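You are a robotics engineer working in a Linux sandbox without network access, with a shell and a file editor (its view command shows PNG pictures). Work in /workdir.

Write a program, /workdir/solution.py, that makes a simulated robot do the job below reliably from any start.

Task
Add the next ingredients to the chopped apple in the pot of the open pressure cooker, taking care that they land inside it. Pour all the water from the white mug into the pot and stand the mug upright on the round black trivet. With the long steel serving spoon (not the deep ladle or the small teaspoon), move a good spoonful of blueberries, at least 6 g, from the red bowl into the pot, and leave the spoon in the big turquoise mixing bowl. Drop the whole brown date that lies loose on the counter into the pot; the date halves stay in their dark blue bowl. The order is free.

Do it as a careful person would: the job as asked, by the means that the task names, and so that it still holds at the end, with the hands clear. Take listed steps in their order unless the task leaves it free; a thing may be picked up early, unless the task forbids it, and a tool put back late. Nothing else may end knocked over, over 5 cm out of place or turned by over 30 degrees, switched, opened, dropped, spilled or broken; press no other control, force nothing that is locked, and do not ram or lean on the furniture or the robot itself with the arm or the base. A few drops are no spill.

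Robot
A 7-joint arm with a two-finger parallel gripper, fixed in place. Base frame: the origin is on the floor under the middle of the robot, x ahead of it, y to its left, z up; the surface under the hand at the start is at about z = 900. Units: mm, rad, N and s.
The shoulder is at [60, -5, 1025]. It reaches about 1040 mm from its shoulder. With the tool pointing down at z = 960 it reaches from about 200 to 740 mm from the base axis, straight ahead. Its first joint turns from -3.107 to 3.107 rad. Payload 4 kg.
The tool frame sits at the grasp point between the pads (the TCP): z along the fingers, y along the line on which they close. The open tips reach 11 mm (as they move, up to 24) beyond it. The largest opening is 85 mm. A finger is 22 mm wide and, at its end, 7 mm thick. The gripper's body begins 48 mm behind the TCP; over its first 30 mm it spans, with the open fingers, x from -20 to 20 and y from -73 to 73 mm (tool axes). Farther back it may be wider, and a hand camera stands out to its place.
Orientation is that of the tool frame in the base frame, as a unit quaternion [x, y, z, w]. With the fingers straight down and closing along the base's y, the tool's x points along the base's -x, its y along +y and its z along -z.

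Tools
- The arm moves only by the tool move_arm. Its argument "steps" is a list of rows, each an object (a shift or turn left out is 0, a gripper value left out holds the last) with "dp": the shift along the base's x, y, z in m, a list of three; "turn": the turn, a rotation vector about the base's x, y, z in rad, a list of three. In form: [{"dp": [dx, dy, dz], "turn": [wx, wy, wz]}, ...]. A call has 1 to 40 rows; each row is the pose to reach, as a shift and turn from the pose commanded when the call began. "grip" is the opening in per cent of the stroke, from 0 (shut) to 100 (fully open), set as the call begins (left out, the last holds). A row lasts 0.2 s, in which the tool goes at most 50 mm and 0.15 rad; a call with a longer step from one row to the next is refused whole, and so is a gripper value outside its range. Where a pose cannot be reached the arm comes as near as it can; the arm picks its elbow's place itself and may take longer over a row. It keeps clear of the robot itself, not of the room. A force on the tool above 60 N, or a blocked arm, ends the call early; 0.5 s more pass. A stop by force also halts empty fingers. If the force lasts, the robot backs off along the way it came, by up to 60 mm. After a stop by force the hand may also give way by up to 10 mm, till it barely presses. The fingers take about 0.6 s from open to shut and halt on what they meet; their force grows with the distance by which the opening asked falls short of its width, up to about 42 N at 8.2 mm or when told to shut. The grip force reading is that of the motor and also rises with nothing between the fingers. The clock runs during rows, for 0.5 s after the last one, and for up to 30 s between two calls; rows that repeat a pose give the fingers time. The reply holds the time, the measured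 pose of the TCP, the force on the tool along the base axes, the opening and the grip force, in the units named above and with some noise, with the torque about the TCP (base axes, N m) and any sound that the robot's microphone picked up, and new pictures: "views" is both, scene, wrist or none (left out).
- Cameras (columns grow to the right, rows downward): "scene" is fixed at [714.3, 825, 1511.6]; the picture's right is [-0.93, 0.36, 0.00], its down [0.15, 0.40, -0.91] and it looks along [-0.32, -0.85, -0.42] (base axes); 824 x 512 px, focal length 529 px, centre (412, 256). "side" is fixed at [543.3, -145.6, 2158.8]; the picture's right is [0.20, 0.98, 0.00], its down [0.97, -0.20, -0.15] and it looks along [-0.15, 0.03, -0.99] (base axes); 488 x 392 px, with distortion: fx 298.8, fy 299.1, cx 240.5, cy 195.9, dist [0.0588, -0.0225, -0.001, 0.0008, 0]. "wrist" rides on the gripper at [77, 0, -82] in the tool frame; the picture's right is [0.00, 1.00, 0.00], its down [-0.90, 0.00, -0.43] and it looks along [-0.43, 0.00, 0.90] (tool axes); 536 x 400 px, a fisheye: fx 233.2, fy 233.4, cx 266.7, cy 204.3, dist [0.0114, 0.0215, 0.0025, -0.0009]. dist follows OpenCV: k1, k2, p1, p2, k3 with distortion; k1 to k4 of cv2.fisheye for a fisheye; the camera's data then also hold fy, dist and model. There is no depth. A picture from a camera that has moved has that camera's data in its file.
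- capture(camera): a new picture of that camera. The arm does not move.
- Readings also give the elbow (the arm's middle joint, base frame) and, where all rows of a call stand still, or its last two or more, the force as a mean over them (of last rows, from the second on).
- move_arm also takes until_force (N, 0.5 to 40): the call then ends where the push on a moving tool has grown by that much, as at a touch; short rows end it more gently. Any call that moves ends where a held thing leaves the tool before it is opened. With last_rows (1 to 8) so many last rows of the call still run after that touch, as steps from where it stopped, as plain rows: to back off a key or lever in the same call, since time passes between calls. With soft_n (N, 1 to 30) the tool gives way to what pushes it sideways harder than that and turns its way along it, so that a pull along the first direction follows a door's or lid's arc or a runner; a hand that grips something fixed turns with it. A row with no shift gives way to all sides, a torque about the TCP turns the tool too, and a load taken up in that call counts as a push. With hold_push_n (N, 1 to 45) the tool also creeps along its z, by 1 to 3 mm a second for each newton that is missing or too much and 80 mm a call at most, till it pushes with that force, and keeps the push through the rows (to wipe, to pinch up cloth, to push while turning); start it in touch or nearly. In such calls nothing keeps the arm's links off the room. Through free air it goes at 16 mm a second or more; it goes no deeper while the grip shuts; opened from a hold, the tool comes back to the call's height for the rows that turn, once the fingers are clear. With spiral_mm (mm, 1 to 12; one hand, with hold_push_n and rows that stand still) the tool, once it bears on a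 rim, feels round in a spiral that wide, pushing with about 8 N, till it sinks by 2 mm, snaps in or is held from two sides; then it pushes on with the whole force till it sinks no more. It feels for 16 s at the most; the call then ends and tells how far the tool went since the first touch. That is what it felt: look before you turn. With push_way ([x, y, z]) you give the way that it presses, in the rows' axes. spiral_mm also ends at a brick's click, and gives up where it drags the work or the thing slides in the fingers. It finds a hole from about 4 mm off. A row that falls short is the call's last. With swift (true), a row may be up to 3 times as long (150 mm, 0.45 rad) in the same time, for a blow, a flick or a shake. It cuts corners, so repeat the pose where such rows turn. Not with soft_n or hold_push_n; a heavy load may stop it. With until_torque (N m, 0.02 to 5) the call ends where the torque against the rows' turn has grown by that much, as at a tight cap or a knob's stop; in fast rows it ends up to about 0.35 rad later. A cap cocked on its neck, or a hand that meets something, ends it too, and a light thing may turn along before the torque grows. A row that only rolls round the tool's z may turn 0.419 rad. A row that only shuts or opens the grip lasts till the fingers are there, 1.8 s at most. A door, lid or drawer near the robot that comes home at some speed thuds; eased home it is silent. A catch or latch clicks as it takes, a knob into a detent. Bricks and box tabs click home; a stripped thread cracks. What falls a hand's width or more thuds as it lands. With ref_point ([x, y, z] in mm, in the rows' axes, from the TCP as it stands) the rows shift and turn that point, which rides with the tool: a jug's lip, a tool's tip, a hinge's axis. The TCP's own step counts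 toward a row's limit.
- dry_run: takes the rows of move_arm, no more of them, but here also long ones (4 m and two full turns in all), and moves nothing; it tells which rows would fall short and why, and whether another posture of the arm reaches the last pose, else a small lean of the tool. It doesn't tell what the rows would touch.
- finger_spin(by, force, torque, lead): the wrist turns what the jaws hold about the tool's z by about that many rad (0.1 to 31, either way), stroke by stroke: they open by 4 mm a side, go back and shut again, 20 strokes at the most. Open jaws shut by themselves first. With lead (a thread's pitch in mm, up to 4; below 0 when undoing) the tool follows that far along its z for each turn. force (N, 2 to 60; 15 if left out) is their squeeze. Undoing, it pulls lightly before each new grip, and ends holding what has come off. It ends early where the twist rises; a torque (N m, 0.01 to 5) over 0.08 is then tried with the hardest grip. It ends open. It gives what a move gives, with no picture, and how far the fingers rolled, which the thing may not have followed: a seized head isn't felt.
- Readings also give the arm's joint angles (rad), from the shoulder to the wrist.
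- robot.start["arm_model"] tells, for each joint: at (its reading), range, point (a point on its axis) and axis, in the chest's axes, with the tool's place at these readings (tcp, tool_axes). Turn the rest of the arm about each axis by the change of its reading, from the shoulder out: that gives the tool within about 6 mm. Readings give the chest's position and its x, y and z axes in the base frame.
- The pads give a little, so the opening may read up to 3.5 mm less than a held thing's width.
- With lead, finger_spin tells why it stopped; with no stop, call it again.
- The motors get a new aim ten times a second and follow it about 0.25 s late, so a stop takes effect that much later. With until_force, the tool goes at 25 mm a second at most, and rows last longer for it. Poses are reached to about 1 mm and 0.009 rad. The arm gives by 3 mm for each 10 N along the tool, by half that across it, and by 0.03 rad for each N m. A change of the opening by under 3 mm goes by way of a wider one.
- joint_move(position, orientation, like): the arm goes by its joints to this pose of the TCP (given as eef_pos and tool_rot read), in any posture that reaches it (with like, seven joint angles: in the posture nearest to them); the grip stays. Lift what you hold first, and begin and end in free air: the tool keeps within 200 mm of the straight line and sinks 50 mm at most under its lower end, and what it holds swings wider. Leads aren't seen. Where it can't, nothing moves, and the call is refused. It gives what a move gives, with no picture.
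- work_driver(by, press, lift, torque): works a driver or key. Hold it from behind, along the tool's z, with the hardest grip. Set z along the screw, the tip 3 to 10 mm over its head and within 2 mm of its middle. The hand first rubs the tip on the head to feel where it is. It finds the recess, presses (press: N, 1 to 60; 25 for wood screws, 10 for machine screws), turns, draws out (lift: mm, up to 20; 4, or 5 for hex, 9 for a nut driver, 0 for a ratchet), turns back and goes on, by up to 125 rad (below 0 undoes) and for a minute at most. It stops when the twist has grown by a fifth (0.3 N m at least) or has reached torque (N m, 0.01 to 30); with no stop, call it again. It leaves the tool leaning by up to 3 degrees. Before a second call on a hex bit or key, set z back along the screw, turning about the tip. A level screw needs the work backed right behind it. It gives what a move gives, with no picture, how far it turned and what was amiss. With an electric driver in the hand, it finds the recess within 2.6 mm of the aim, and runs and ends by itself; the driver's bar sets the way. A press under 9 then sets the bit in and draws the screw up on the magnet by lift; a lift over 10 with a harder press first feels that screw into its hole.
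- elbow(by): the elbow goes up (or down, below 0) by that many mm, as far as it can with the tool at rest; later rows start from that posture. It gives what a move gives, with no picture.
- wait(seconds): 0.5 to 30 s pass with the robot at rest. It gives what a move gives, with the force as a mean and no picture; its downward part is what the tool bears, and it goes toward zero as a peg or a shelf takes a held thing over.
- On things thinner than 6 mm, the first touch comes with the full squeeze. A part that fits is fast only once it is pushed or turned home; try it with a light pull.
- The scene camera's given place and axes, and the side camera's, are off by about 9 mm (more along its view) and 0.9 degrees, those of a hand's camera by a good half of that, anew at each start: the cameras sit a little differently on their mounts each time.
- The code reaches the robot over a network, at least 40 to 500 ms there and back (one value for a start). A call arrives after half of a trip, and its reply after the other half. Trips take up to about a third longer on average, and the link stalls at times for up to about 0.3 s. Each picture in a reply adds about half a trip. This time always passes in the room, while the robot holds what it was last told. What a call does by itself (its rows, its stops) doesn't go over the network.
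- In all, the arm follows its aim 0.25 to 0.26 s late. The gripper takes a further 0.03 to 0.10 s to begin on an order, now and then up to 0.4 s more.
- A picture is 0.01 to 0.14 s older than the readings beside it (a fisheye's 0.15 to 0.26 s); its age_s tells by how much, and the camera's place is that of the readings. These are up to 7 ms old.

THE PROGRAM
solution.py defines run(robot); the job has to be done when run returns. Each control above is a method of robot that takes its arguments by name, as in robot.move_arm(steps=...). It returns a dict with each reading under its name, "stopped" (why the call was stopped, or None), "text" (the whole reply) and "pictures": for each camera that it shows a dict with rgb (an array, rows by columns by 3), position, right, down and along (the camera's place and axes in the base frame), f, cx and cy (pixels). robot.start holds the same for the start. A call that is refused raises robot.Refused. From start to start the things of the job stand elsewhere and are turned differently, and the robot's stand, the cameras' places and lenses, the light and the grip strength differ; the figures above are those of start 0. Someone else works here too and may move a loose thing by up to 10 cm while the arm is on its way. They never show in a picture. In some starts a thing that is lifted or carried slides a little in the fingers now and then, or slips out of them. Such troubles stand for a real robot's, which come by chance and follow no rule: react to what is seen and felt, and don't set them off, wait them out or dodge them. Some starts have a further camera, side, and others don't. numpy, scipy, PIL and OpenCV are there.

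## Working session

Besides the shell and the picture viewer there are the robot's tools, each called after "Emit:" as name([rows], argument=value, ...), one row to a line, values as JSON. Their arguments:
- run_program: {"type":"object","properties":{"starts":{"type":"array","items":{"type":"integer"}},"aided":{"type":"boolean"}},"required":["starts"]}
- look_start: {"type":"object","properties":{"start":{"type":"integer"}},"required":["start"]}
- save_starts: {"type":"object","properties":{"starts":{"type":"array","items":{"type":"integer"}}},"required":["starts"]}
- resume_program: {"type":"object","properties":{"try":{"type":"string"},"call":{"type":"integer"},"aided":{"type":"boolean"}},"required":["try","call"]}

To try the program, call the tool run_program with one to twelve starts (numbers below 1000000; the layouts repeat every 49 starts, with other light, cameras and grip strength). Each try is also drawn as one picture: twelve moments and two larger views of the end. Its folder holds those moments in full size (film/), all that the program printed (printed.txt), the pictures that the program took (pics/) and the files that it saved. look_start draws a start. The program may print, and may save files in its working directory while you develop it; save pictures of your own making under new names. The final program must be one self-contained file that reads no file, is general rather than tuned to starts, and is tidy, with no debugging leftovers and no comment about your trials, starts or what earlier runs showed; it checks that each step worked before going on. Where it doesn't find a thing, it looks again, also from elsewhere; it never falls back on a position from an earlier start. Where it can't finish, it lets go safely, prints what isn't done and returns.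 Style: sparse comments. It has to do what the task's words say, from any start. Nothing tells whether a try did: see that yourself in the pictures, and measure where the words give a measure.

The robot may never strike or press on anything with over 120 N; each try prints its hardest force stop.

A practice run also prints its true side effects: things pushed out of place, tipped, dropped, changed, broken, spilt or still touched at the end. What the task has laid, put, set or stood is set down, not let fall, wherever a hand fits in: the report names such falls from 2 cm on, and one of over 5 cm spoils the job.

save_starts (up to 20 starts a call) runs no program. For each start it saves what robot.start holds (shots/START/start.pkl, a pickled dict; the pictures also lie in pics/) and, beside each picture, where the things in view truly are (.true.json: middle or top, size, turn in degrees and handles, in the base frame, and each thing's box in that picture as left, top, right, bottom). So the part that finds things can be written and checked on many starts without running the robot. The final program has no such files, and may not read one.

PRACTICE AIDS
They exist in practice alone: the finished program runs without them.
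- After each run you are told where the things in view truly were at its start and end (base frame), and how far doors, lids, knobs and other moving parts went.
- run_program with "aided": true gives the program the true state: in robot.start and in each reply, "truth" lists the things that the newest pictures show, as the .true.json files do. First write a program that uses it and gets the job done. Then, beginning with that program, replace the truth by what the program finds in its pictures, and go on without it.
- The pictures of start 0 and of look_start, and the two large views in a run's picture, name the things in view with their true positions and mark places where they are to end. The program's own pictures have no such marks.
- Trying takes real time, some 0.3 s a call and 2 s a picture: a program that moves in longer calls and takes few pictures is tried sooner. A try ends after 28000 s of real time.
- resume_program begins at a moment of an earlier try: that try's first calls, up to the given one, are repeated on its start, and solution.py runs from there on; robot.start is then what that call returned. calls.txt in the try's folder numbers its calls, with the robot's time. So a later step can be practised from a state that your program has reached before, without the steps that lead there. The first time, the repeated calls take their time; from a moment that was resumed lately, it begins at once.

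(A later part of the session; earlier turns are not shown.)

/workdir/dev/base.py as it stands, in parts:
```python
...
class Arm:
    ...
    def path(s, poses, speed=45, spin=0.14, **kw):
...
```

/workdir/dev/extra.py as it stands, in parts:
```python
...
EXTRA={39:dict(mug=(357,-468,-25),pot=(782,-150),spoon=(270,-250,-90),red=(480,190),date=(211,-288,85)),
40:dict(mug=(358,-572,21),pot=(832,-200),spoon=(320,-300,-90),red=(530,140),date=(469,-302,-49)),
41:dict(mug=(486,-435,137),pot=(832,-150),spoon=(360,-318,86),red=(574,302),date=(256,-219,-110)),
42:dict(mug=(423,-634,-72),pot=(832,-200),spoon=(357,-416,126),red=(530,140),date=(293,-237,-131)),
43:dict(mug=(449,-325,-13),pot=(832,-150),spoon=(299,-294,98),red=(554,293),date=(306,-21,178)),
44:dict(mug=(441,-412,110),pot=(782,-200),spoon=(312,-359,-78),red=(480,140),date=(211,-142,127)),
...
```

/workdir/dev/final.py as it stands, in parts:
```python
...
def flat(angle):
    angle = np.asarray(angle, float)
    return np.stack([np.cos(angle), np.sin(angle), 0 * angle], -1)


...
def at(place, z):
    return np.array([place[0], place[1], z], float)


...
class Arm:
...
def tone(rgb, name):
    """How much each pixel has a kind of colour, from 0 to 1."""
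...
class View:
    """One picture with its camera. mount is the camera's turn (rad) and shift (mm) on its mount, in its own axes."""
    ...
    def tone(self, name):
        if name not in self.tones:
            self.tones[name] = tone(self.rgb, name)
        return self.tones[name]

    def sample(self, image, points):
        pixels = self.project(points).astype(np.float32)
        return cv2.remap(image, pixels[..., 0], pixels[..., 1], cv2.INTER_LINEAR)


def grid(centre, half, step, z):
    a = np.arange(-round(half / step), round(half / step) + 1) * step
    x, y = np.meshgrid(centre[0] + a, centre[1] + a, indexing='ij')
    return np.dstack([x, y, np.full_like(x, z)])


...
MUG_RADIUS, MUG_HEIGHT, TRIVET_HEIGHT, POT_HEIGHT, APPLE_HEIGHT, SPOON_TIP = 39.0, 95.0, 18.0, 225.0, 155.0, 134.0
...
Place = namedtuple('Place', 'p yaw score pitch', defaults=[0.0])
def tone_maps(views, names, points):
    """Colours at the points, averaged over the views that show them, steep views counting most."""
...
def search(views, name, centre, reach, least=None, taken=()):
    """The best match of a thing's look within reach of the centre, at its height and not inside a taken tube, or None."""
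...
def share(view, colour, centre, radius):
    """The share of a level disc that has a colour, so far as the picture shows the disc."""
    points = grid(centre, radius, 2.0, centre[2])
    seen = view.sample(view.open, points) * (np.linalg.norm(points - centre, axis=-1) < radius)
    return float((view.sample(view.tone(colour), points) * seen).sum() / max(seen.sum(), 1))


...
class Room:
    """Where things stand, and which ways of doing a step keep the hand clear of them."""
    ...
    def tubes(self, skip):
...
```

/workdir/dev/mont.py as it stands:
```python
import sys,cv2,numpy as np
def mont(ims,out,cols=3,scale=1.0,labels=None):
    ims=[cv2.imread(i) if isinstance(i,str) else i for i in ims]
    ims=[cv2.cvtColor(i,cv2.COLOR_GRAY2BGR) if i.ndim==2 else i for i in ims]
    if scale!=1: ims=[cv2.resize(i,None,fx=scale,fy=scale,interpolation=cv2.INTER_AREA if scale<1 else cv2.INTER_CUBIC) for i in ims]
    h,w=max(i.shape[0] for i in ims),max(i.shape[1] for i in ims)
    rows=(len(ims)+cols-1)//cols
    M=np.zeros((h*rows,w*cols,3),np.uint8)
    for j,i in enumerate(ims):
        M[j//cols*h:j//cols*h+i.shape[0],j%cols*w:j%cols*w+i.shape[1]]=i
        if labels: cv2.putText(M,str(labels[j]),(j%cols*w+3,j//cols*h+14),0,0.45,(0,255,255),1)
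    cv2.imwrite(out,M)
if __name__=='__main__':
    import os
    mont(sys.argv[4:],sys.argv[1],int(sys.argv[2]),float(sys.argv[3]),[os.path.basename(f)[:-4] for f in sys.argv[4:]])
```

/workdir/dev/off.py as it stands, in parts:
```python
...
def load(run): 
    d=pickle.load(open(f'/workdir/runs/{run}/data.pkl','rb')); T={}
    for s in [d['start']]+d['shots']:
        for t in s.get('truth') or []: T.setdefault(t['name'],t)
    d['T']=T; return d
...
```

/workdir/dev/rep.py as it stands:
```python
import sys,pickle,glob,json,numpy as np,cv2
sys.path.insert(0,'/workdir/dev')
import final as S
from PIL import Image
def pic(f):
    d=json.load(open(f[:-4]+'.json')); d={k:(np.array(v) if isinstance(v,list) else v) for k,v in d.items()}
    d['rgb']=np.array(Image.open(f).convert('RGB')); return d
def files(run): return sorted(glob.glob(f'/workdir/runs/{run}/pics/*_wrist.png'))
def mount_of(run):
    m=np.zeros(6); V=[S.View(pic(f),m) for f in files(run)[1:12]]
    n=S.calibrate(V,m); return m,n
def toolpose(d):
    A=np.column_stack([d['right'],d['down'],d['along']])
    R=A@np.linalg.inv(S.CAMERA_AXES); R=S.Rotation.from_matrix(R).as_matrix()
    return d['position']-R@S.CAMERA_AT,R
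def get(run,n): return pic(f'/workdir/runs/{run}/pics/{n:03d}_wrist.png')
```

Emit:
run_program(starts=[91,76,97], aided=true)

```text
start 91: the program crashed; ended at 257 s after 136 calls; force stops 0; side effects: none; picture: runs/043_start91/film.png
truly, at the start (base frame, mm): mug middle [423.0, -634.0, 947.0], turned -72.0 degrees; inner pot middle [832.0, -200.0, 1056.0], turned -57.0 degrees; trivet middle [440.0, -80.0, 909.0], turned -90.0 degrees; serving spoon middle [357.0, -416.0, 911.0], turned 126.0 degrees; blueberry bowl middle [530.0, 140.0, 928.0], turned -90.0 degrees; mixing bowl middle [330.0, 90.0, 943.0], turned -90.0 degrees; date middle [293.0, -237.0, 910.0], turned -131.0 degrees; spatula middle [617.0, -85.0, 927.0], turned 64.0 degrees; date bowl middle [693.0, 42.0, 919.0], turned -90.0 degrees; date half middle [703.0, 57.0, 912.0], turned 26.0 degrees; date half middle [703.0, 23.0, 912.0], turned 0.0 degrees; apple piece middle [765.0, -176.0, 1047.0], turned -58.0 degrees; pressure key middle [709.0, -236.0, 1053.0], slid to -0.0 (shut 0.0, open 2.0); apple piece middle [802.0, -145.0, 1050.0], turned -147.0 degrees; apple piece middle [791.0, -155.0, 1031.0], turned -137.0 degrees; steam key middle [709.0, -236.0, 1032.0], slid to -0.0 (shut 0.0, open 2.0)
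truly, at the end (base frame, mm): mug middle [423.0, -634.0, 947.0], turned -72.0 degrees; inner pot middle [832.0, -200.0, 1056.0], turned -57.0 degrees; trivet middle [440.0, -80.0, 909.0], turned -90.0 degrees; serving spoon middle [410.0, -390.0, 911.0], turned 164.0 degrees; blueberry bowl middle [530.0, 140.0, 928.0], turned -90.0 degrees; mixing bowl middle [330.0, 90.0, 943.0], turned -90.0 degrees; date middle [293.0, -237.0, 910.0], turned -131.0 degrees; dial middle [600.0, -620.0, 948.0], turned to 0.0 degrees (shut 0.0, open 355.0); kitchen timer middle [600.0, -620.0, 917.0], turned -80.0 degrees; minutes dial middle [719.0, -275.0, 976.0], turned to 0.0 degrees (shut 0.0, open 270.0); warm key middle [751.0, -299.0, 1032.0], slid to -0.0 (shut 0.0, open 2.0); start key middle [751.0, -299.0, 1004.0], slid to -0.0 (shut 0.0, open 2.0); simmer key middle [751.0, -299.0, 1053.0], slid to -0.0 (shut 0.0, open 2.0); cinnamon jar lid middle [760.0, -535.0, 994.0], turned -70.0 degrees; cinnamon jar middle [760.0, -535.0, 950.0], turned -70.0 degrees; apple piece middle [767.0, -228.0, 1040.0], turned 76.0 degrees
truly, parts that move: pressure key slides from 0 (shut) to 2 (open) mm: -0 at the start, -0 to -0 on the way, -0 at the end; steam key slides from 0 (shut) to 2 (open) mm: -0 at the start, -0 to -0 on the way, -0 at the end; stop key slides from 0 (shut) to 2 (open) mm: -0 at the start, -0 to -0 on the way, -0 at the end; dial turns from 0 (shut) to 355 (open) degrees: 0 at the start, 0 to 0 on the way, 0 at the end; minutes dial turns from 0 (shut) to 270 (open) degrees: 0 at the start, 0 to 0 on the way, 0 at the end; simmer key slides from 0 (shut) to 2 (open) mm: -0 at the start, -0 to -0 on the way, -0 at the end; warm key slides from 0 (shut)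 to 2 (open) mm: -0 at the start, -0 to -0 on the way, -0 at the end; start key slides from 0 (shut) to 2 (open) mm: -0 at the start, -0 to -0 on the way, -0 at the end
9 [('date', True), ('spoon', True), ('mug', True)]
Trouble: the spoon had to be turned first
True
Traceback (most recent call last):
  File "solution.py", line 1423, in run
    cook.put_back()
    ~~~~~~~~~~~~~^^
  File "solution.py", line 1254, in put_back
    self.let_go()
    ~~~~~~~~~~~^^
  File "solution.py", line 1241, in let_go
    self.move([shifted(self.arm.pose, d * back + z * UP) for d, z in ((42, 8), (60, 110))], 70, hold=1)
    ~~~~~~~~~^^^^^^^^^^^^^^^^^^^^^^^^^^^^^^^^^^^^^^^^^^^^^^^^^^^^^^^^^^^^^^^^^^^^^^^^^^^^^^^^^^^^^^^^^^
  File "solution.py", line 1027, in move
    self.check(self.arm.move(poses, speed, spin, **options))
    ~~~~~~~~~~^^^^^^^^^^^^^^^^^^^^^^^^^^^^^^^^^^^^^^^^^^^^^^
  File "solution.py", line 1022, in check
    need(free, 'the arm was stopped')
    ~~~~^^^^^^^^^^^^^^^^^^^^^^^^^^^^^
  File "solution.py", line 972, in need
    raise kind(trouble)
<run_path>.Trouble: the arm was stopped

start 76: the program ran to its end; ended at 262 s after 140 calls; force stops 0; side effects: none; picture: runs/043_start76/film.png
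truly, at the start (base frame, mm): mug middle [422.0, -568.0, 947.0], turned 180.0 degrees; inner pot middle [782.0, -150.0, 1056.0], turned -57.0 degrees; trivet middle [390.0, -30.0, 909.0], turned -90.0 degrees; serving spoon middle [300.0, -364.0, 911.0], turned 113.0 degrees; blueberry bowl middle [480.0, 190.0, 928.0], turned -90.0 degrees; mixing bowl middle [280.0, 140.0, 943.0], turned -90.0 degrees; date middle [225.0, -33.0, 910.0], turned -41.0 degrees; pressure key middle [659.0, -186.0, 1053.0], slid to -0.0 (shut 0.0, open 2.0); steam key middle [659.0, -186.0, 1032.0], slid to -0.0 (shut 0.0, open 2.0); stop key middle [659.0, -186.0, 1004.0], slid to -0.0 (shut 0.0, open 2.0); spatula middle [567.0, -35.0, 927.0], turned 64.0 degrees; apple piece middle [715.0, -126.0, 1047.0], turned -58.0 degrees; apple piece middle [735.0, -176.0, 1057.0], turned 129.0 degrees; minutes dial middle [669.0, -225.0, 976.0], turned to 0.0 degrees (shut 0.0, open 270.0); simmer key middle [701.0, -249.0, 1053.0], slid to -0.0 (shut 0.0, open 2.0); apple piece middle [741.0, -105.0, 1031.0], turned -137.0 degrees
truly, at the end (base frame, mm): mug middle [422.0, -568.0, 947.0], turned 180.0 degrees; inner pot middle [782.0, -150.0, 1056.0], turned -57.0 degrees; trivet middle [390.0, -30.0, 909.0], turned -90.0 degrees; serving spoon middle [301.0, -366.0, 911.0], turned 110.0 degrees; blueberry bowl middle [480.0, 190.0, 928.0], turned -90.0 degrees; mixing bowl middle [280.0, 140.0, 943.0], turned -90.0 degrees; date middle [225.0, -33.0, 910.0], turned -41.0 degrees; dial middle [550.0, -570.0, 948.0], turned to 0.0 degrees (shut 0.0, open 355.0); kitchen timer middle [550.0, -570.0, 917.0], turned -80.0 degrees; minutes dial middle [669.0, -225.0, 976.0], turned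 to 0.0 degrees (shut 0.0, open 270.0); steam key middle [659.0, -186.0, 1032.0], slid to -0.0 (shut 0.0, open 2.0); pressure key middle [659.0, -186.0, 1053.0], slid to -0.0 (shut 0.0, open 2.0); stop key middle [659.0, -186.0, 1004.0], slid to -0.0 (shut 0.0, open 2.0); warm key middle [701.0, -249.0, 1032.0], slid to -0.0 (shut 0.0, open 2.0); simmer key middle [701.0, -249.0, 1053.0], slid to -0.0 (shut 0.0, open 2.0); start key middle [701.0, -249.0, 1004.0], slid to -0.0 (shut 0.0, open 2.0)
truly, parts that move: pressure key slides from 0 (shut) to 2 (open) mm: -0 at the start, -0 to -0 on the way, -0 at the end; steam key slides from 0 (shut) to 2 (open) mm: -0 at the start, -0 to -0 on the way, -0 at the end; stop key slides from 0 (shut) to 2 (open) mm: -0 at the start, -0 to -0 on the way, -0 at the end; minutes dial turns from 0 (shut) to 270 (open) degrees: 0 at the start, 0 to 0 on the way, 0 at the end; simmer key slides from 0 (shut) to 2 (open) mm: -0 at the start, -0 to -0 on the way, -0 at the end; warm key slides from 0 (shut) to 2 (open) mm: -0 at the start, -0 to -0 on the way, -0 at the end; start key slides from 0 (shut) to 2 (open) mm: -0 at the start, -0 to -0 on the way, -0 at the end; dial turns from 0 (shut) to 355 (open) degrees: 0 at the start, 0 to 0 on the way, 0 at the end
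9 [('date', True), ('spoon', False), ('mug', True)]
Trouble: the spoon had to be turned first
True

start 97: the program ran to its end; ended at 207 s after 103 calls; force stops 0; side effects: none; picture: runs/043_start97/film.png
truly, at the start (base frame, mm): mug middle [407.0, -599.0, 947.0], turned 172.0 degrees; inner pot middle [832.0, -200.0, 1056.0], turned -57.0 degrees; trivet middle [440.0, -80.0, 909.0], turned -90.0 degrees; serving spoon middle [283.0, -272.0, 911.0], turned -92.0 degrees; blueberry bowl middle [573.0, 245.0, 928.0], turned -121.0 degrees; mixing bowl middle [330.0, 90.0, 943.0], turned -90.0 degrees; date middle [308.0, -106.0, 910.0], turned 164.0 degrees; spatula middle [617.0, -85.0, 927.0], turned 64.0 degrees; date bowl middle [693.0, 42.0, 919.0], turned -90.0 degrees; date half middle [703.0, 57.0, 912.0], turned 26.0 degrees; date half middle [703.0, 23.0, 912.0], turned 0.0 degrees; apple piece middle [765.0, -176.0, 1047.0], turned -58.0 degrees; apple piece middle [802.0, -145.0, 1050.0], turned -147.0 degrees; apple piece middle [791.0, -155.0, 1031.0], turned -137.0 degrees; pressure key middle [709.0, -236.0, 1053.0], slid to -0.0 (shut 0.0, open 2.0); steam key middle [709.0, -236.0, 1032.0], slid to -0.0 (shut 0.0, open 2.0)
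truly, at the end (base frame, mm): mug middle [407.0, -599.0, 947.0], turned 172.0 degrees; inner pot middle [832.0, -200.0, 1056.0], turned -57.0 degrees; trivet middle [440.0, -80.0, 909.0], turned -90.0 degrees; serving spoon middle [282.0, -273.0, 911.0], turned -92.0 degrees; blueberry bowl middle [573.0, 245.0, 928.0], turned -121.0 degrees; mixing bowl middle [330.0, 90.0, 943.0], turned -90.0 degrees; date middle [308.0, -106.0, 910.0], turned 164.0 degrees; spatula middle [617.0, -85.0, 927.0], turned 64.0 degrees; steam key middle [709.0, -236.0, 1032.0], slid to -0.0 (shut 0.0, open 2.0); pressure key middle [709.0, -236.0, 1053.0], slid to -0.0 (shut 0.0, open 2.0); stop key middle [709.0, -236.0, 1004.0], slid to -0.0 (shut 0.0, open 2.0); minutes dial middle [719.0, -275.0, 976.0], turned to 0.0 degrees (shut 0.0, open 270.0)
truly, parts that move: pressure key slides from 0 (shut) to 2 (open) mm: -0 at the start, -0 to -0 on the way, -0 at the end; steam key slides from 0 (shut) to 2 (open) mm: -0 at the start, -0 to -0 on the way, -0 at the end; stop key slides from 0 (shut) to 2 (open) mm: -0 at the start, -0 to -0 on the way, -0 at the end; simmer key slides from 0 (shut) to 2 (open) mm: -0 at the start, -0 to -0 on the way, -0 at the end; dial turns from 0 (shut) to 355 (open) degrees: 0 at the start, 0 to 0 on the way, 0 at the end; minutes dial turns from 0 (shut) to 270 (open) degrees: 0 at the start, 0 to 0 on the way, 0 at the end; warm key slides from 0 (shut) to 2 (open) mm: -0 at the start, -0 to -0 on the way, -0 at the end; start key slides from 0 (shut) to 2 (open) mm: -0 at the start, -0 to -0 on the way, -0 at the end
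9 [('date', True), ('spoon', True), ('mug', True)]
True
```

```bash
cd /workdir; for r in 91 76; do echo == $r; grep -n "" runs/043_start$r/log.txt | awk -F: '/find spoon/{f=1} f' | grep -v capture | sed -E 's/ M\[[^]]*\]//; s/ +/ /g' | cut -c1-210 | grep -E "SEEN|HELD|TROUBLE|REFUSED|reach|stop|w(2[0-9]|1[0-9]|[0-9])\.[0-9] f" | awk 'NR<=200' | grep -vE "join" | tail -48; done
```

```text
== 91
60:SEEN find spoon spoon [ 354.7 -415.5 900. ] yaw 126 score 0.81 err [-2.3 0.5] dyaw -0
61: #68 move t138 p[311.3, -302.1, 1158.6] h-69 l15 b0 F[0.4, 0.0, -1.3] w0.0 f22.0 q[-0.9, 0.0, -0.1, 1.5, 0.1, 1.4, -0.4] 
64: #71 move t142 p[422.1, -508.2, 987.2] h-54 l20 b-0 F[-0.5, 0.0, -0.4] w0.0 f22.0 q[-0.9, 0.6, 0.0, 1.4, -0.0, 0.9, 0.0] 
65: #72 move t146 p[421.1, -507.8, 928.6] h-55 l20 b0 F[0.0, 0.4, 2.4] w0.0 f20.1 q[-0.9, 0.6, 0.0, 1.5, -0.0, 0.7, 0.0] 
66: #73 move t148 p[421.0, -508.2, 984.1] h-55 l20 b0 F[0.5, 0.2, -0.7] w0.0 f22.0 q[-0.9, 0.6, 0.0, 1.4, -0.0, 0.9, 0.0] 
73:SEEN near spoon spoon [ 356.4 -415.7 900. ] yaw 126 score 0.73 err [-0.6 0.3] dyaw -0
75:SEEN take spoon spoon [ 356.8 -415.5 900. ] yaw 126 score 0.67 err [-0.2 0.5] dyaw -0
77:SEEN take spoon spoon [ 356.9 -414.4 900. ] yaw 126 score 0.47 err [-0.1 1.6] dyaw 0
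78: #85 move t170 p[357.3, -414.6, 929.1] h144 l20 b0 F[0.3, 0.0, -0.1] w22.2 f0.1 q[-0.9, 0.8, 0.0, 1.0, 0.1, 1.6, -2.9] 
79: #86 move t170 p[357.2, -414.6, 929.1] h144 l20 b0 F[0.2, -0.7, 0.1] w18.0 f0.0 q[-0.9, 0.8, 0.0, 1.0, 0.1, 1.6, -2.9] 
80: #87 move t172 p[357.2, -414.5, 929.0] h144 l20 b0 F[0.0, 0.3, -0.3] w14.5 f0.1 q[-0.9, 0.8, 0.0, 1.0, 0.1, 1.6, -2.9] 
81: #88 move t173 p[357.2, -414.5, 929.1] h144 l20 b0 F[-0.6, -0.5, -0.8] w11.1 f0.0 q[-0.9, 0.8, 0.0, 1.0, 0.1, 1.6, -2.9] 
82:TROUBLE the spoon had to be turned first
91:SEEN find spoon spoon [ 357.5 -414.7 900. ] yaw 141 score 0.71 err [-1.5 0.3] dyaw 1
92: #100 move t192 p[314.5, -303.4, 1157.5] h-69 l15 b0 F[0.0, -1.0, -0.8] w0.0 f21.1 q[-0.8, 0.0, 0.0, 1.5, 0.1, 1.4, -0.4] 
95: #103 move t198 p[445.0, -486.1, 984.3] h-54 l0 b-0 F[-0.2, -0.2, -0.6] w0.0 f21.6 q[-0.9, 0.8, 0.0, 0.8, -0.0, 1.5, -0.0] 
96: #104 move t201 p[444.0, -485.2, 927.0] h-54 l0 b0 F[0.3, -0.1, 4.5] w0.0 f19.7 q[-0.9, 0.8, 0.0, 1.0, -0.0, 1.3, -0.0] 
97: #105 move t203 p[443.8, -484.0, 982.1] h-55 l-0 b-0 F[-0.3, 0.2, -0.4] w0.0 f21.2 q[-0.9, 0.8, 0.0, 0.8, -0.0, 1.5, -0.0] 
104:SEEN near spoon spoon [ 359.7 -412.6 900. ] yaw 140 score 0.69 err [-1.3 -0.6] dyaw 0
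106:SEEN take spoon spoon [ 359.9 -412.5 900. ] yaw 140 score 0.69 err [-1.1 -0.5] dyaw 0
108:SEEN take spoon spoon [ 360.3 -412. 900. ] yaw 140 score 0.55 err [-0.7 -0. ] dyaw -0
109: #117 move t224 p[360.1, -411.7, 928.8] h140 l20 b-0 F[0.9, 0.0, -0.3] w10.6 f29.8 q[-0.9, 0.8, 0.0, 1.0, 0.0, 1.6, -2.9] 
110: #118 move t226 p[359.7, -411.0, 969.1] h140 l20 b-0 F[-0.1, 0.3, -0.4] w10.6 f30.0 q[-0.9, 0.8, 0.1, 1.0, 0.0, 1.7, -2.9] 
111:HELD take spoon spoon score 0.53 slide 0.0 | [ 0. -1. -0.] dtilt -0 | [ 0. -1. -0.] dtilt -0
112: #120 move t229 p[358.8, -411.2, 1039.1] h140 l20 b-0 F[0.4, -0.1, -0.1] w10.6 f29.8 q[-0.9, 0.8, 0.0, 0.8, 0.0, 1.9, -2.9] 
115: #123 move t236 p[464.2, 199.5, 1019.7] h-44 l20 b-0 F[-0.2, -0.1, 0.1] w10.2 f29.7 q[0.7, 0.3, -0.0, 1.6, 0.4, 1.2, -1.6] 
116:SEEN near red bowl red bowl [528.2 141.2 900. ] yaw 0 score 0.76 err [-1.8 1.2] dyaw 90
117:HELD near red bowl spoon score 0.83 slide 19.4 | [-1. 1. -1.] dtilt 8 | [ 0. 1. -1.] dtilt -0
118: #125 move t238 p[463.8, 204.0, 1018.1] h-43 l28 b0 F[-0.3, 0.6, -0.5] w10.2 f29.8 q[0.8, 0.3, 0.0, 1.7, 0.5, 1.2, -1.8] 
119: #126 move t240 p[464.4, 203.8, 1107.6] h-43 l28 b0 F[0.8, 0.5, -0.2] w10.2 f29.6 q[0.8, 0.3, 0.0, 1.5, 0.5, 1.4, -1.6] 
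122: #129 move t247 p[411.0, -390.4, 1009.1] h164 l28 b-1 F[-0.8, 0.3, -1.4] w10.2 f29.4 q[-0.7, 0.9, 0.0, 0.6, 0.2, 2.0, -2.6] 
123: #130 move t250 p[411.3, -389.5, 937.8] h164 l28 b0 F[-0.2, -0.2, -1.0] w10.2 f30.1 q[-0.7, 1.0, -0.0, 0.8, 0.2, 1.8, -2.7] 
124: #131 move t251 p[410.3, -390.1, 929.2] h164 l28 b0 F[0.1, 0.3, -0.4] w10.2 f29.9 q[-0.7, 1.0, -0.0, 0.8, 0.2, 1.8, -2.7] stopped in row 3: the force on the tool changed by as much as was asked; the command
125: #132 wait t252 p[410.4, -390.1, 929.2] h164 l28 b0 F[-0.1, 0.4, -0.7] w10.2 f29.6 q[-0.7, 1.0, -0.0, 0.8, 0.2, 1.8, -2.7] 
== 76
59:SEEN find spoon spoon [ 299.3 -363.2 900. ] yaw 113 score 0.62 err [-0.7 0.8] dyaw -0
60: #68 move t135 p[261.7, -250.8, 1158.5] h-71 l15 b-0 F[-0.7, -0.5, 0.0] w0.1 f27.3 q[-0.8, -0.2, 0.0, 1.7, 0.1, 1.4, -0.5] 
63: #71 move t141 p[342.2, -465.7, 983.6] h-102 l-0 b-0 F[-1.3, -0.4, -0.1] w0.1 f27.6 q[-1.0, 0.6, 0.0, 1.2, -0.0, 1.3, -0.7] 
64: #72 move t144 p[342.3, -466.1, 926.8] h-102 l-0 b-0 F[-0.4, 2.3, 3.8] w0.1 f27.2 q[-1.0, 0.7, 0.0, 1.3, -0.0, 1.2, -0.7] 
65: #73 move t146 p[344.0, -467.3, 982.1] h-102 l0 b-0 F[-0.7, -0.2, -0.8] w0.1 f27.8 q[-1.0, 0.6, 0.1, 1.2, -0.0, 1.3, -0.7] 
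73:SEEN near spoon spoon [ 301.1 -363.4 900. ] yaw 113 score 0.58 err [1.1 0.6] dyaw -0
75:SEEN take spoon spoon [ 300.9 -363.3 900. ] yaw 113 score 0.57 err [0.9 0.7] dyaw -0
77:SEEN take spoon spoon [ 300.8 -362.4 900. ] yaw 113 score 0.46 err [0.8 1.6] dyaw -0
78: #86 move t170 p[301.9, -365.5, 929.4] h103 l30 b0 F[0.4, 0.7, 0.2] w21.9 f0.1 q[-1.1, 0.8, -0.0, 1.2, -0.1, 1.7, 2.9] 
79: #87 move t171 p[301.8, -365.5, 929.3] h103 l30 b0 F[-0.3, 0.0, -0.3] w18.1 f0.1 q[-1.1, 0.8, -0.0, 1.2, -0.1, 1.7, 2.9] 
80: #88 move t172 p[301.8, -365.5, 929.3] h103 l30 b0 F[-0.3, -0.3, 0.1] w14.8 f0.0 q[-1.1, 0.8, -0.0, 1.2, -0.1, 1.7, 2.9] 
81: #89 move t173 p[301.8, -365.4, 929.4] h103 l30 b0 F[-0.8, 0.5, 0.2] w11.6 f0.5 q[-1.1, 0.8, -0.0, 1.2, -0.1, 1.7, 2.9] 
82:TROUBLE the spoon had to be turned first
92:SEEN find spoon spoon [ 300.2 -363.1 900. ] yaw 109 score 0.48 err [0.2 0.9] dyaw -1
93: #102 move t195 p[262.6, -249.7, 1159.1] h-72 l15 b0 F[0.4, -0.3, -0.6] w0.0 f26.4 q[-0.8, -0.2, 0.0, 1.7, 0.1, 1.4, -0.5] 
96: #105 move t200 p[338.6, -468.8, 985.1] h-102 l-0 b-0 F[0.4, 0.9, 0.7] w0.0 f26.1 q[-1.0, 0.6, 0.0, 1.2, -0.0, 1.3, -0.7] 
97: #106 move t204 p[336.0, -467.6, 927.0] h-102 l0 b-0 F[0.7, -1.2, 1.5] w0.0 f26.7 q[-1.0, 0.6, 0.0, 1.3, -0.0, 1.2, -0.7] stopped in row 13: the force on the tool changed by as much as was asked; the command
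98: #107 wait t205 p[336.0, -467.6, 927.1] h-102 l0 b-0 F[0.5, -0.2, 0.7] w0.0 f26.0 q[-1.0, 0.6, 0.0, 1.3, -0.0, 1.2, -0.7] 
99: #108 move t207 p[338.4, -468.4, 983.5] h-101 l0 b0 F[-0.7, 0.5, -0.3] w0.0 f26.5 q[-1.0, 0.6, 0.1, 1.2, -0.0, 1.3, -0.7] 
107:SEEN near spoon spoon [ 298.3 -364.7 900. ] yaw 110 score 0.55 err [1.3 0.3] dyaw -0
109:SEEN take spoon spoon [ 298.5 -363.8 900. ] yaw 110 score 0.52 err [1.5 1.2] dyaw 0
111:SEEN take spoon spoon [ 297.6 -363.8 900. ] yaw 110 score 0.49 err [0.6 1.2] dyaw -0
112: #121 move t231 p[298.7, -363.7, 928.9] h110 l25 b-0 F[0.0, -0.5, -0.4] w10.2 f33.5 q[-1.1, 0.7, -0.1, 1.3, -0.0, 1.6, 2.9] 
113: #122 move t233 p[298.7, -365.5, 969.1] h110 l25 b-0 F[-0.8, -0.1, -2.1] w10.2 f34.1 q[-1.1, 0.7, -0.1, 1.2, -0.0, 1.7, 2.9] 
114:HELD take spoon spoon score 0.66 slide 2.1 | [-0. 0. -0.] dtilt 4 | [ 1. -2. -0.] dtilt 3
115: #124 move t236 p[298.8, -363.8, 1038.2] h110 l25 b-0 F[0.2, -0.3, 0.1] w10.2 f33.5 q[-1.1, 0.6, -0.1, 1.1, -0.0, 1.9, 2.9] 
118: #127 move t243 p[449.7, 106.1, 1018.4] h69 l25 b-0 F[-0.1, 0.3, -1.0] w10.2 f33.8 q[-0.1, 0.2, -0.0, 1.9, -0.5, 1.0, 1.5] 
119:SEEN near red bowl red bowl [480.3 188.5 900. ] yaw 0 score 0.81 err [ 0.3 -1.5] dyaw 90
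120:HELD near red bowl spoon score 0.79 slide 6.0 | [-0. -0. -0.] dtilt 3 | [-1. -1. -0.] dtilt 0
121: #129 move t245 p[448.0, 103.8, 1019.2] h70 l28 b0 F[0.5, -0.3, -0.3] w10.2 f34.2 q[-0.1, 0.2, -0.0, 1.9, -0.6, 1.0, 1.6] 
122: #130 move t247 p[448.5, 105.0, 1040.6] h70 l28 b0 F[-0.2, -0.6, 0.0] w10.2 f33.8 q[-0.1, 0.1, -0.0, 1.9, -0.5, 1.1, 1.5] 
125: #133 move t254 p[298.7, -365.4, 1008.9] h110 l28 b-0 F[-0.4, 0.3, -0.7] w10.2 f34.1 q[-1.1, 0.7, -0.1, 1.1, -0.1, 1.8, 2.9] 
126: #134 move t256 p[301.3, -366.4, 938.7] h110 l28 b-0 F[0.3, 0.7, -0.7] w10.2 f33.9 q[-1.1, 0.8, -0.1, 1.2, -0.0, 1.7, 2.9] 
127: #135 move t258 p[301.3, -366.0, 929.0] h110 l28 b-0 F[0.8, 0.0, 0.9] w10.2 f33.6 q[-1.1, 0.8, -0.1, 1.2, -0.0, 1.6, 2.9] stopped in row 3: the force on the tool changed by as much as was asked; the command
128: #136 wait t259 p[301.3, -366.0, 929.0] h110 l28 b-0 F[-0.1, -0.4, -0.2] w10.2 f34.0 q[-1.1, 0.8, -0.1, 1.2, -0.0, 1.6, 2.9] 
```

```bash
cd /workdir && tail -5 runs/043_start91/log.txt | cut -c1-700; grep -n "REFUSED\|dry\|again" runs/043_start*/log.txt | cut -c1-260; python3 - <<'E'
import sys,pickle; sys.path.insert(0,'/workdir/dev')
from mont import mont
ims=[];L=[]
for r,calls in (('91',None),('76',None)):
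    S=pickle.load(open(f'runs/043_start{r}/data.pkl','rb'))['shots']
    c=[s for s in S if s['tag']=='take spoon']
    for s in c[1:3]+c[-2:]:
        t=[t for t in s['truth'] if t['name']=='serving spoon']
        ims.append(s['rgb'][:,68:468,::-1].copy()); L.append('%s %d tilt %s'%(r,s['call'],t and t[0]['tilt']))
mont(ims,'v/b.png',4,1,L)
E
```

```text
  #131 move t251 p[410.3, -390.1, 929.2] h164 l28 b0 F[0.1, 0.3, -0.4] M[0.01, -0.04, -0.03] w10.2 f29.9 q[-0.7, 1.0, -0.0, 0.8, 0.2, 1.8, -2.7] stopped in row 3: the force on the tool changed by as much as was asked; the commanded pose now lies on the row's line, as far along as the tool got
  #132 wait t252 p[410.4, -390.1, 929.2] h164 l28 b0 F[-0.1, 0.4, -0.7] M[-0.01, -0.03, -0.05] w10.2 f29.6 q[-0.7, 1.0, -0.0, 0.8, 0.2, 1.8, -2.7] 
  #133 move t253 p[410.0, -389.6, 929.1] h164 l28 b0 F[0.0, 0.8, -0.2] M[0.02, 0.03, 0.0] w34.0 f0.1 q[-0.7, 1.0, -0.0, 0.8, 0.2, 1.8, -2.7] 
  #134 move t256 p[410.4, -388.8, 1027.3] h164 l27 b0 F[0.0, -0.1, 0.6] M[0.04, 0.02, 0.0] w34.0 f0.0 q[-0.7, 0.9, 0.3, 0.6, 0.1, 2.1, -2.6] out of reach, approached as far as the arm can: row 9 (row 9: joint 6 at its end (1 is at the shoulder); short by 9.0 mm and 0.017 rad)
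  #135 wait t257 p[410.1, -389.1, 1027.7] h164 l27 b0 F[0.0, 1.2, 0.2] M[-0.01, 0.02, -0.03] w34.0 f0.0 q[-0.7, 0.9, 0.3, 0.6, 0.1, 2.1, -2.5] 
runs/043_start76/log.txt:11:REFUSED joint_move it found no way there; nothing moved
runs/043_start76/log.txt:12:  dry every row is in reach
runs/043_start76/log.txt:54:SEEN again date [228. -33. 900.] yaw 135 score 0.62 err [3. 0.] dyaw 176
runs/043_start76/log.txt:55:SEEN again mug [ 438. -564.  900.] yaw 180 score 0.70 err [-3.  4.] dyaw 0
runs/043_start91/log.txt:11:REFUSED joint_move it found no way there; nothing moved
runs/043_start91/log.txt:12:  dry every row is in reach
runs/043_start91/log.txt:54:SEEN again date [ 294. -237.  900.] yaw 60 score 0.36 err [1. 0.] dyaw -169
runs/043_start91/log.txt:55:SEEN again spoon [ 354. -414.  900.] yaw 124 score 0.72 err [-3.  2.] dyaw -2
runs/043_start91/log.txt:56:SEEN again mug [ 414. -615.  900.] yaw 288 score 0.60 err [-3.1  0.9] dyaw 0
runs/043_start97/log.txt:11:REFUSED joint_move it found no way there; nothing moved
runs/043_start97/log.txt:12:  dry every row is in reach
runs/043_start97/log.txt:54:SEEN again date [ 312.  -105.1  900. ] yaw 150 score 0.45 err [4.  0.9] dyaw -14
runs/043_start97/log.txt:55:SEEN again spoon [ 285.  -273.1  900. ] yaw 268 score 0.75 err [ 2.  -1.1] dyaw 0
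runs/043_start97/log.txt:56:SEEN again mug [ 426.  -600.1  900. ] yaw 174 score 0.68 err [0.2 1.5] dyaw 2
```

View /workdir/v/b.png

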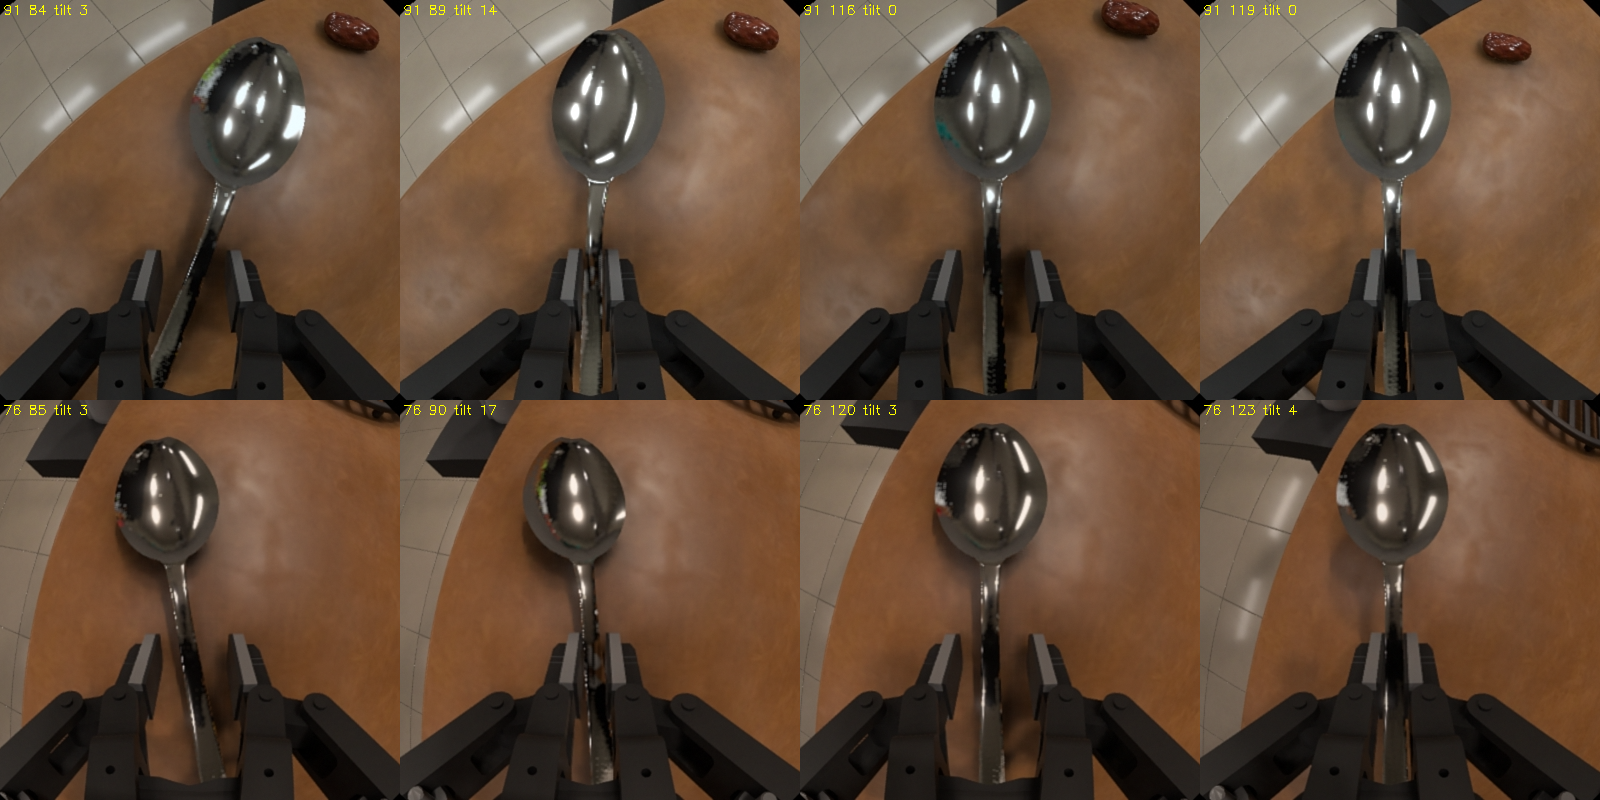

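```bash
cd /workdir && cat > /tmp/sp.py <<'E'
import sys,time; sys.path.insert(0,'/workdir/dev')
from rep import *
from final import *
from mont import mont
def scores(views,true,tubes):
    c=at([60,0],900)
    a=search(views,'spoon',true,25,0.001,tubes)
    far=list(tubes)+[(*(true+s*flat(a.yaw))[:2],0,40,50) for s in range(-130,131,26)]
    b=search(views,'spoon',c,800,0.001,far)
    return '%.2f (false %.2f at %s)'%(a.score,b.score,b.p[:2].round())
ims=[]
for r in ('043_start76','043_start91','043_start97'):
    D=pickle.load(open(f'runs/{r}/data.pkl','rb')); Sh=D['shots']; m=Sh[-1]['mount']
    class Rb: start=D['start']
    room=Room(Arm(Rb)); room.places={n:Place(*v) for n,v in Sh[11]['places'].items()}; true=room.places['spoon'].p; T=room.tubes(['spoon'])
    V=lambda ss:[View(s,m,s['width']) for s in ss]
    print(r,'survey',scores(V(Sh[:11]),true,T),'again',scores(V([s for s in Sh if s['tag']=='again']),true,T),'find',[scores(V([s]),true,T) for s in Sh if s['tag']=='find spoon'])
    if r=='043_start76':
        for ss in (Sh[:11],[s for s in Sh if s['tag']=='again'],[s for s in Sh if s['tag']=='find spoon'][-1:]):
            mp=tone_maps(V(ss),['steel','foreign'],grid(true,170,1,914))[0]
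            ims+=[(mp[...,0]*255).astype('u1'),(mp[...,1]*255).astype('u1')]
        for s in [s for s in Sh if s['tag']=='again'][:3]+[s for s in Sh if s['tag']=='find spoon'][-1:]:
            v=V([s])[0]; ims.append(np.clip(v.sample(v.rgb,grid(true,170,1,914)),0,255).astype('u1')[...,::-1].copy())
mont(ims,'v/b.png',5,1)
E
python3 /tmp/sp.py
```

```text
043_start76 survey 0.64 (false 0.37 at [ 84. 258.]) again 0.45 (false 0.26 at [ 477. -603.]) find ['0.67 (false 0.39 at [ 180. -159.])', '0.62 (false 0.37 at [ 180. -162.])']
043_start91 survey 0.77 (false 0.40 at [-336.  450.]) again 0.72 (false 0.43 at [-654.  102.]) find ['0.80 (false 0.42 at [ 243. -219.])', '0.75 (false 0.40 at [ 246. -225.])']
043_start97 survey 0.80 (false 0.41 at [-477. -279.]) again 0.74 (false 0.44 at [-570.  369.]) find ['0.81 (false 0.48 at [ 114. -477.])']
```

View /workdir/v/b.png

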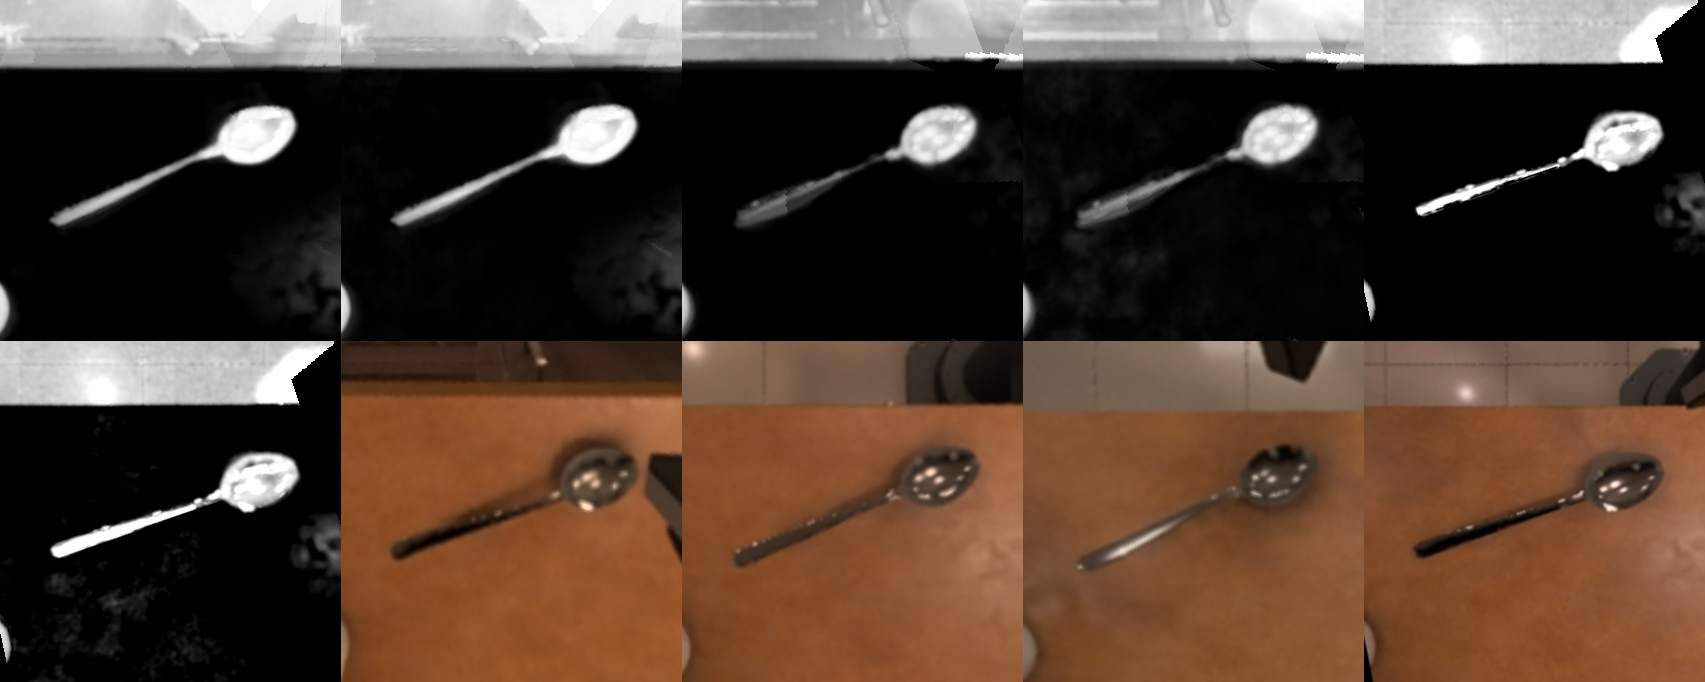

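```bash
cd /workdir && cat > /tmp/d43.py <<'E'
import sys; sys.path.insert(0,'/workdir/dev')
from rep import *
from final import *
from mont import mont
from extra import EXTRA
ims=[]
for run in ['041_start39','041_start40','041_start41']+['042_start%d'%i for i in range(42,49)]:
    F=files(run); x,y=EXTRA[int(run[-2:])]['pot']; m=np.zeros(6)
    V=[View(pic(f),m,w) for f,w in zip(F[16:18],(22,52))]; c=np.array([x,y,900+APPLE_HEIGHT])
    T=[v.sample(v.tone('brown'),grid(c,80,1,c[2])) for v in V]
    print(run,['%.3f'%share(v,'brown',c,60) for v in V])
    if run[-2:] in('43','39','47'):
        for v,t in zip(V,T): ims+=[np.clip(v.sample(v.rgb,grid(c,80,1,c[2])),0,255).astype('u1')[...,::-1].copy(),(t*255).astype('u1')]
mont(ims,'v/b.png',4,2)
run='042_start43'; m,n=mount_of(run); V=[View(pic(f),m,40) for f in files(run)[18:30]]
print(search(V,'date',at([60,0],900),800,0.001))
E
python3 /tmp/d43.py
```

```text
041_start39 ['0.031', '0.073']
041_start40 ['0.067', '0.065']
041_start41 ['0.041', '0.087']
042_start42 ['0.083', '0.057']
042_start43 ['0.025', '0.027']
042_start44 ['0.038', '0.087']
042_start45 ['0.034', '0.078']
042_start46 ['0.042', '0.100']
042_start47 ['0.031', '0.084']
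042_start48 ['0.196', '0.088']
Place(p=array([ 591., -534.,  900.]), yaw=np.float64(0.5235987755982988), score=0.09983247518539429, pitch=0.0)
```

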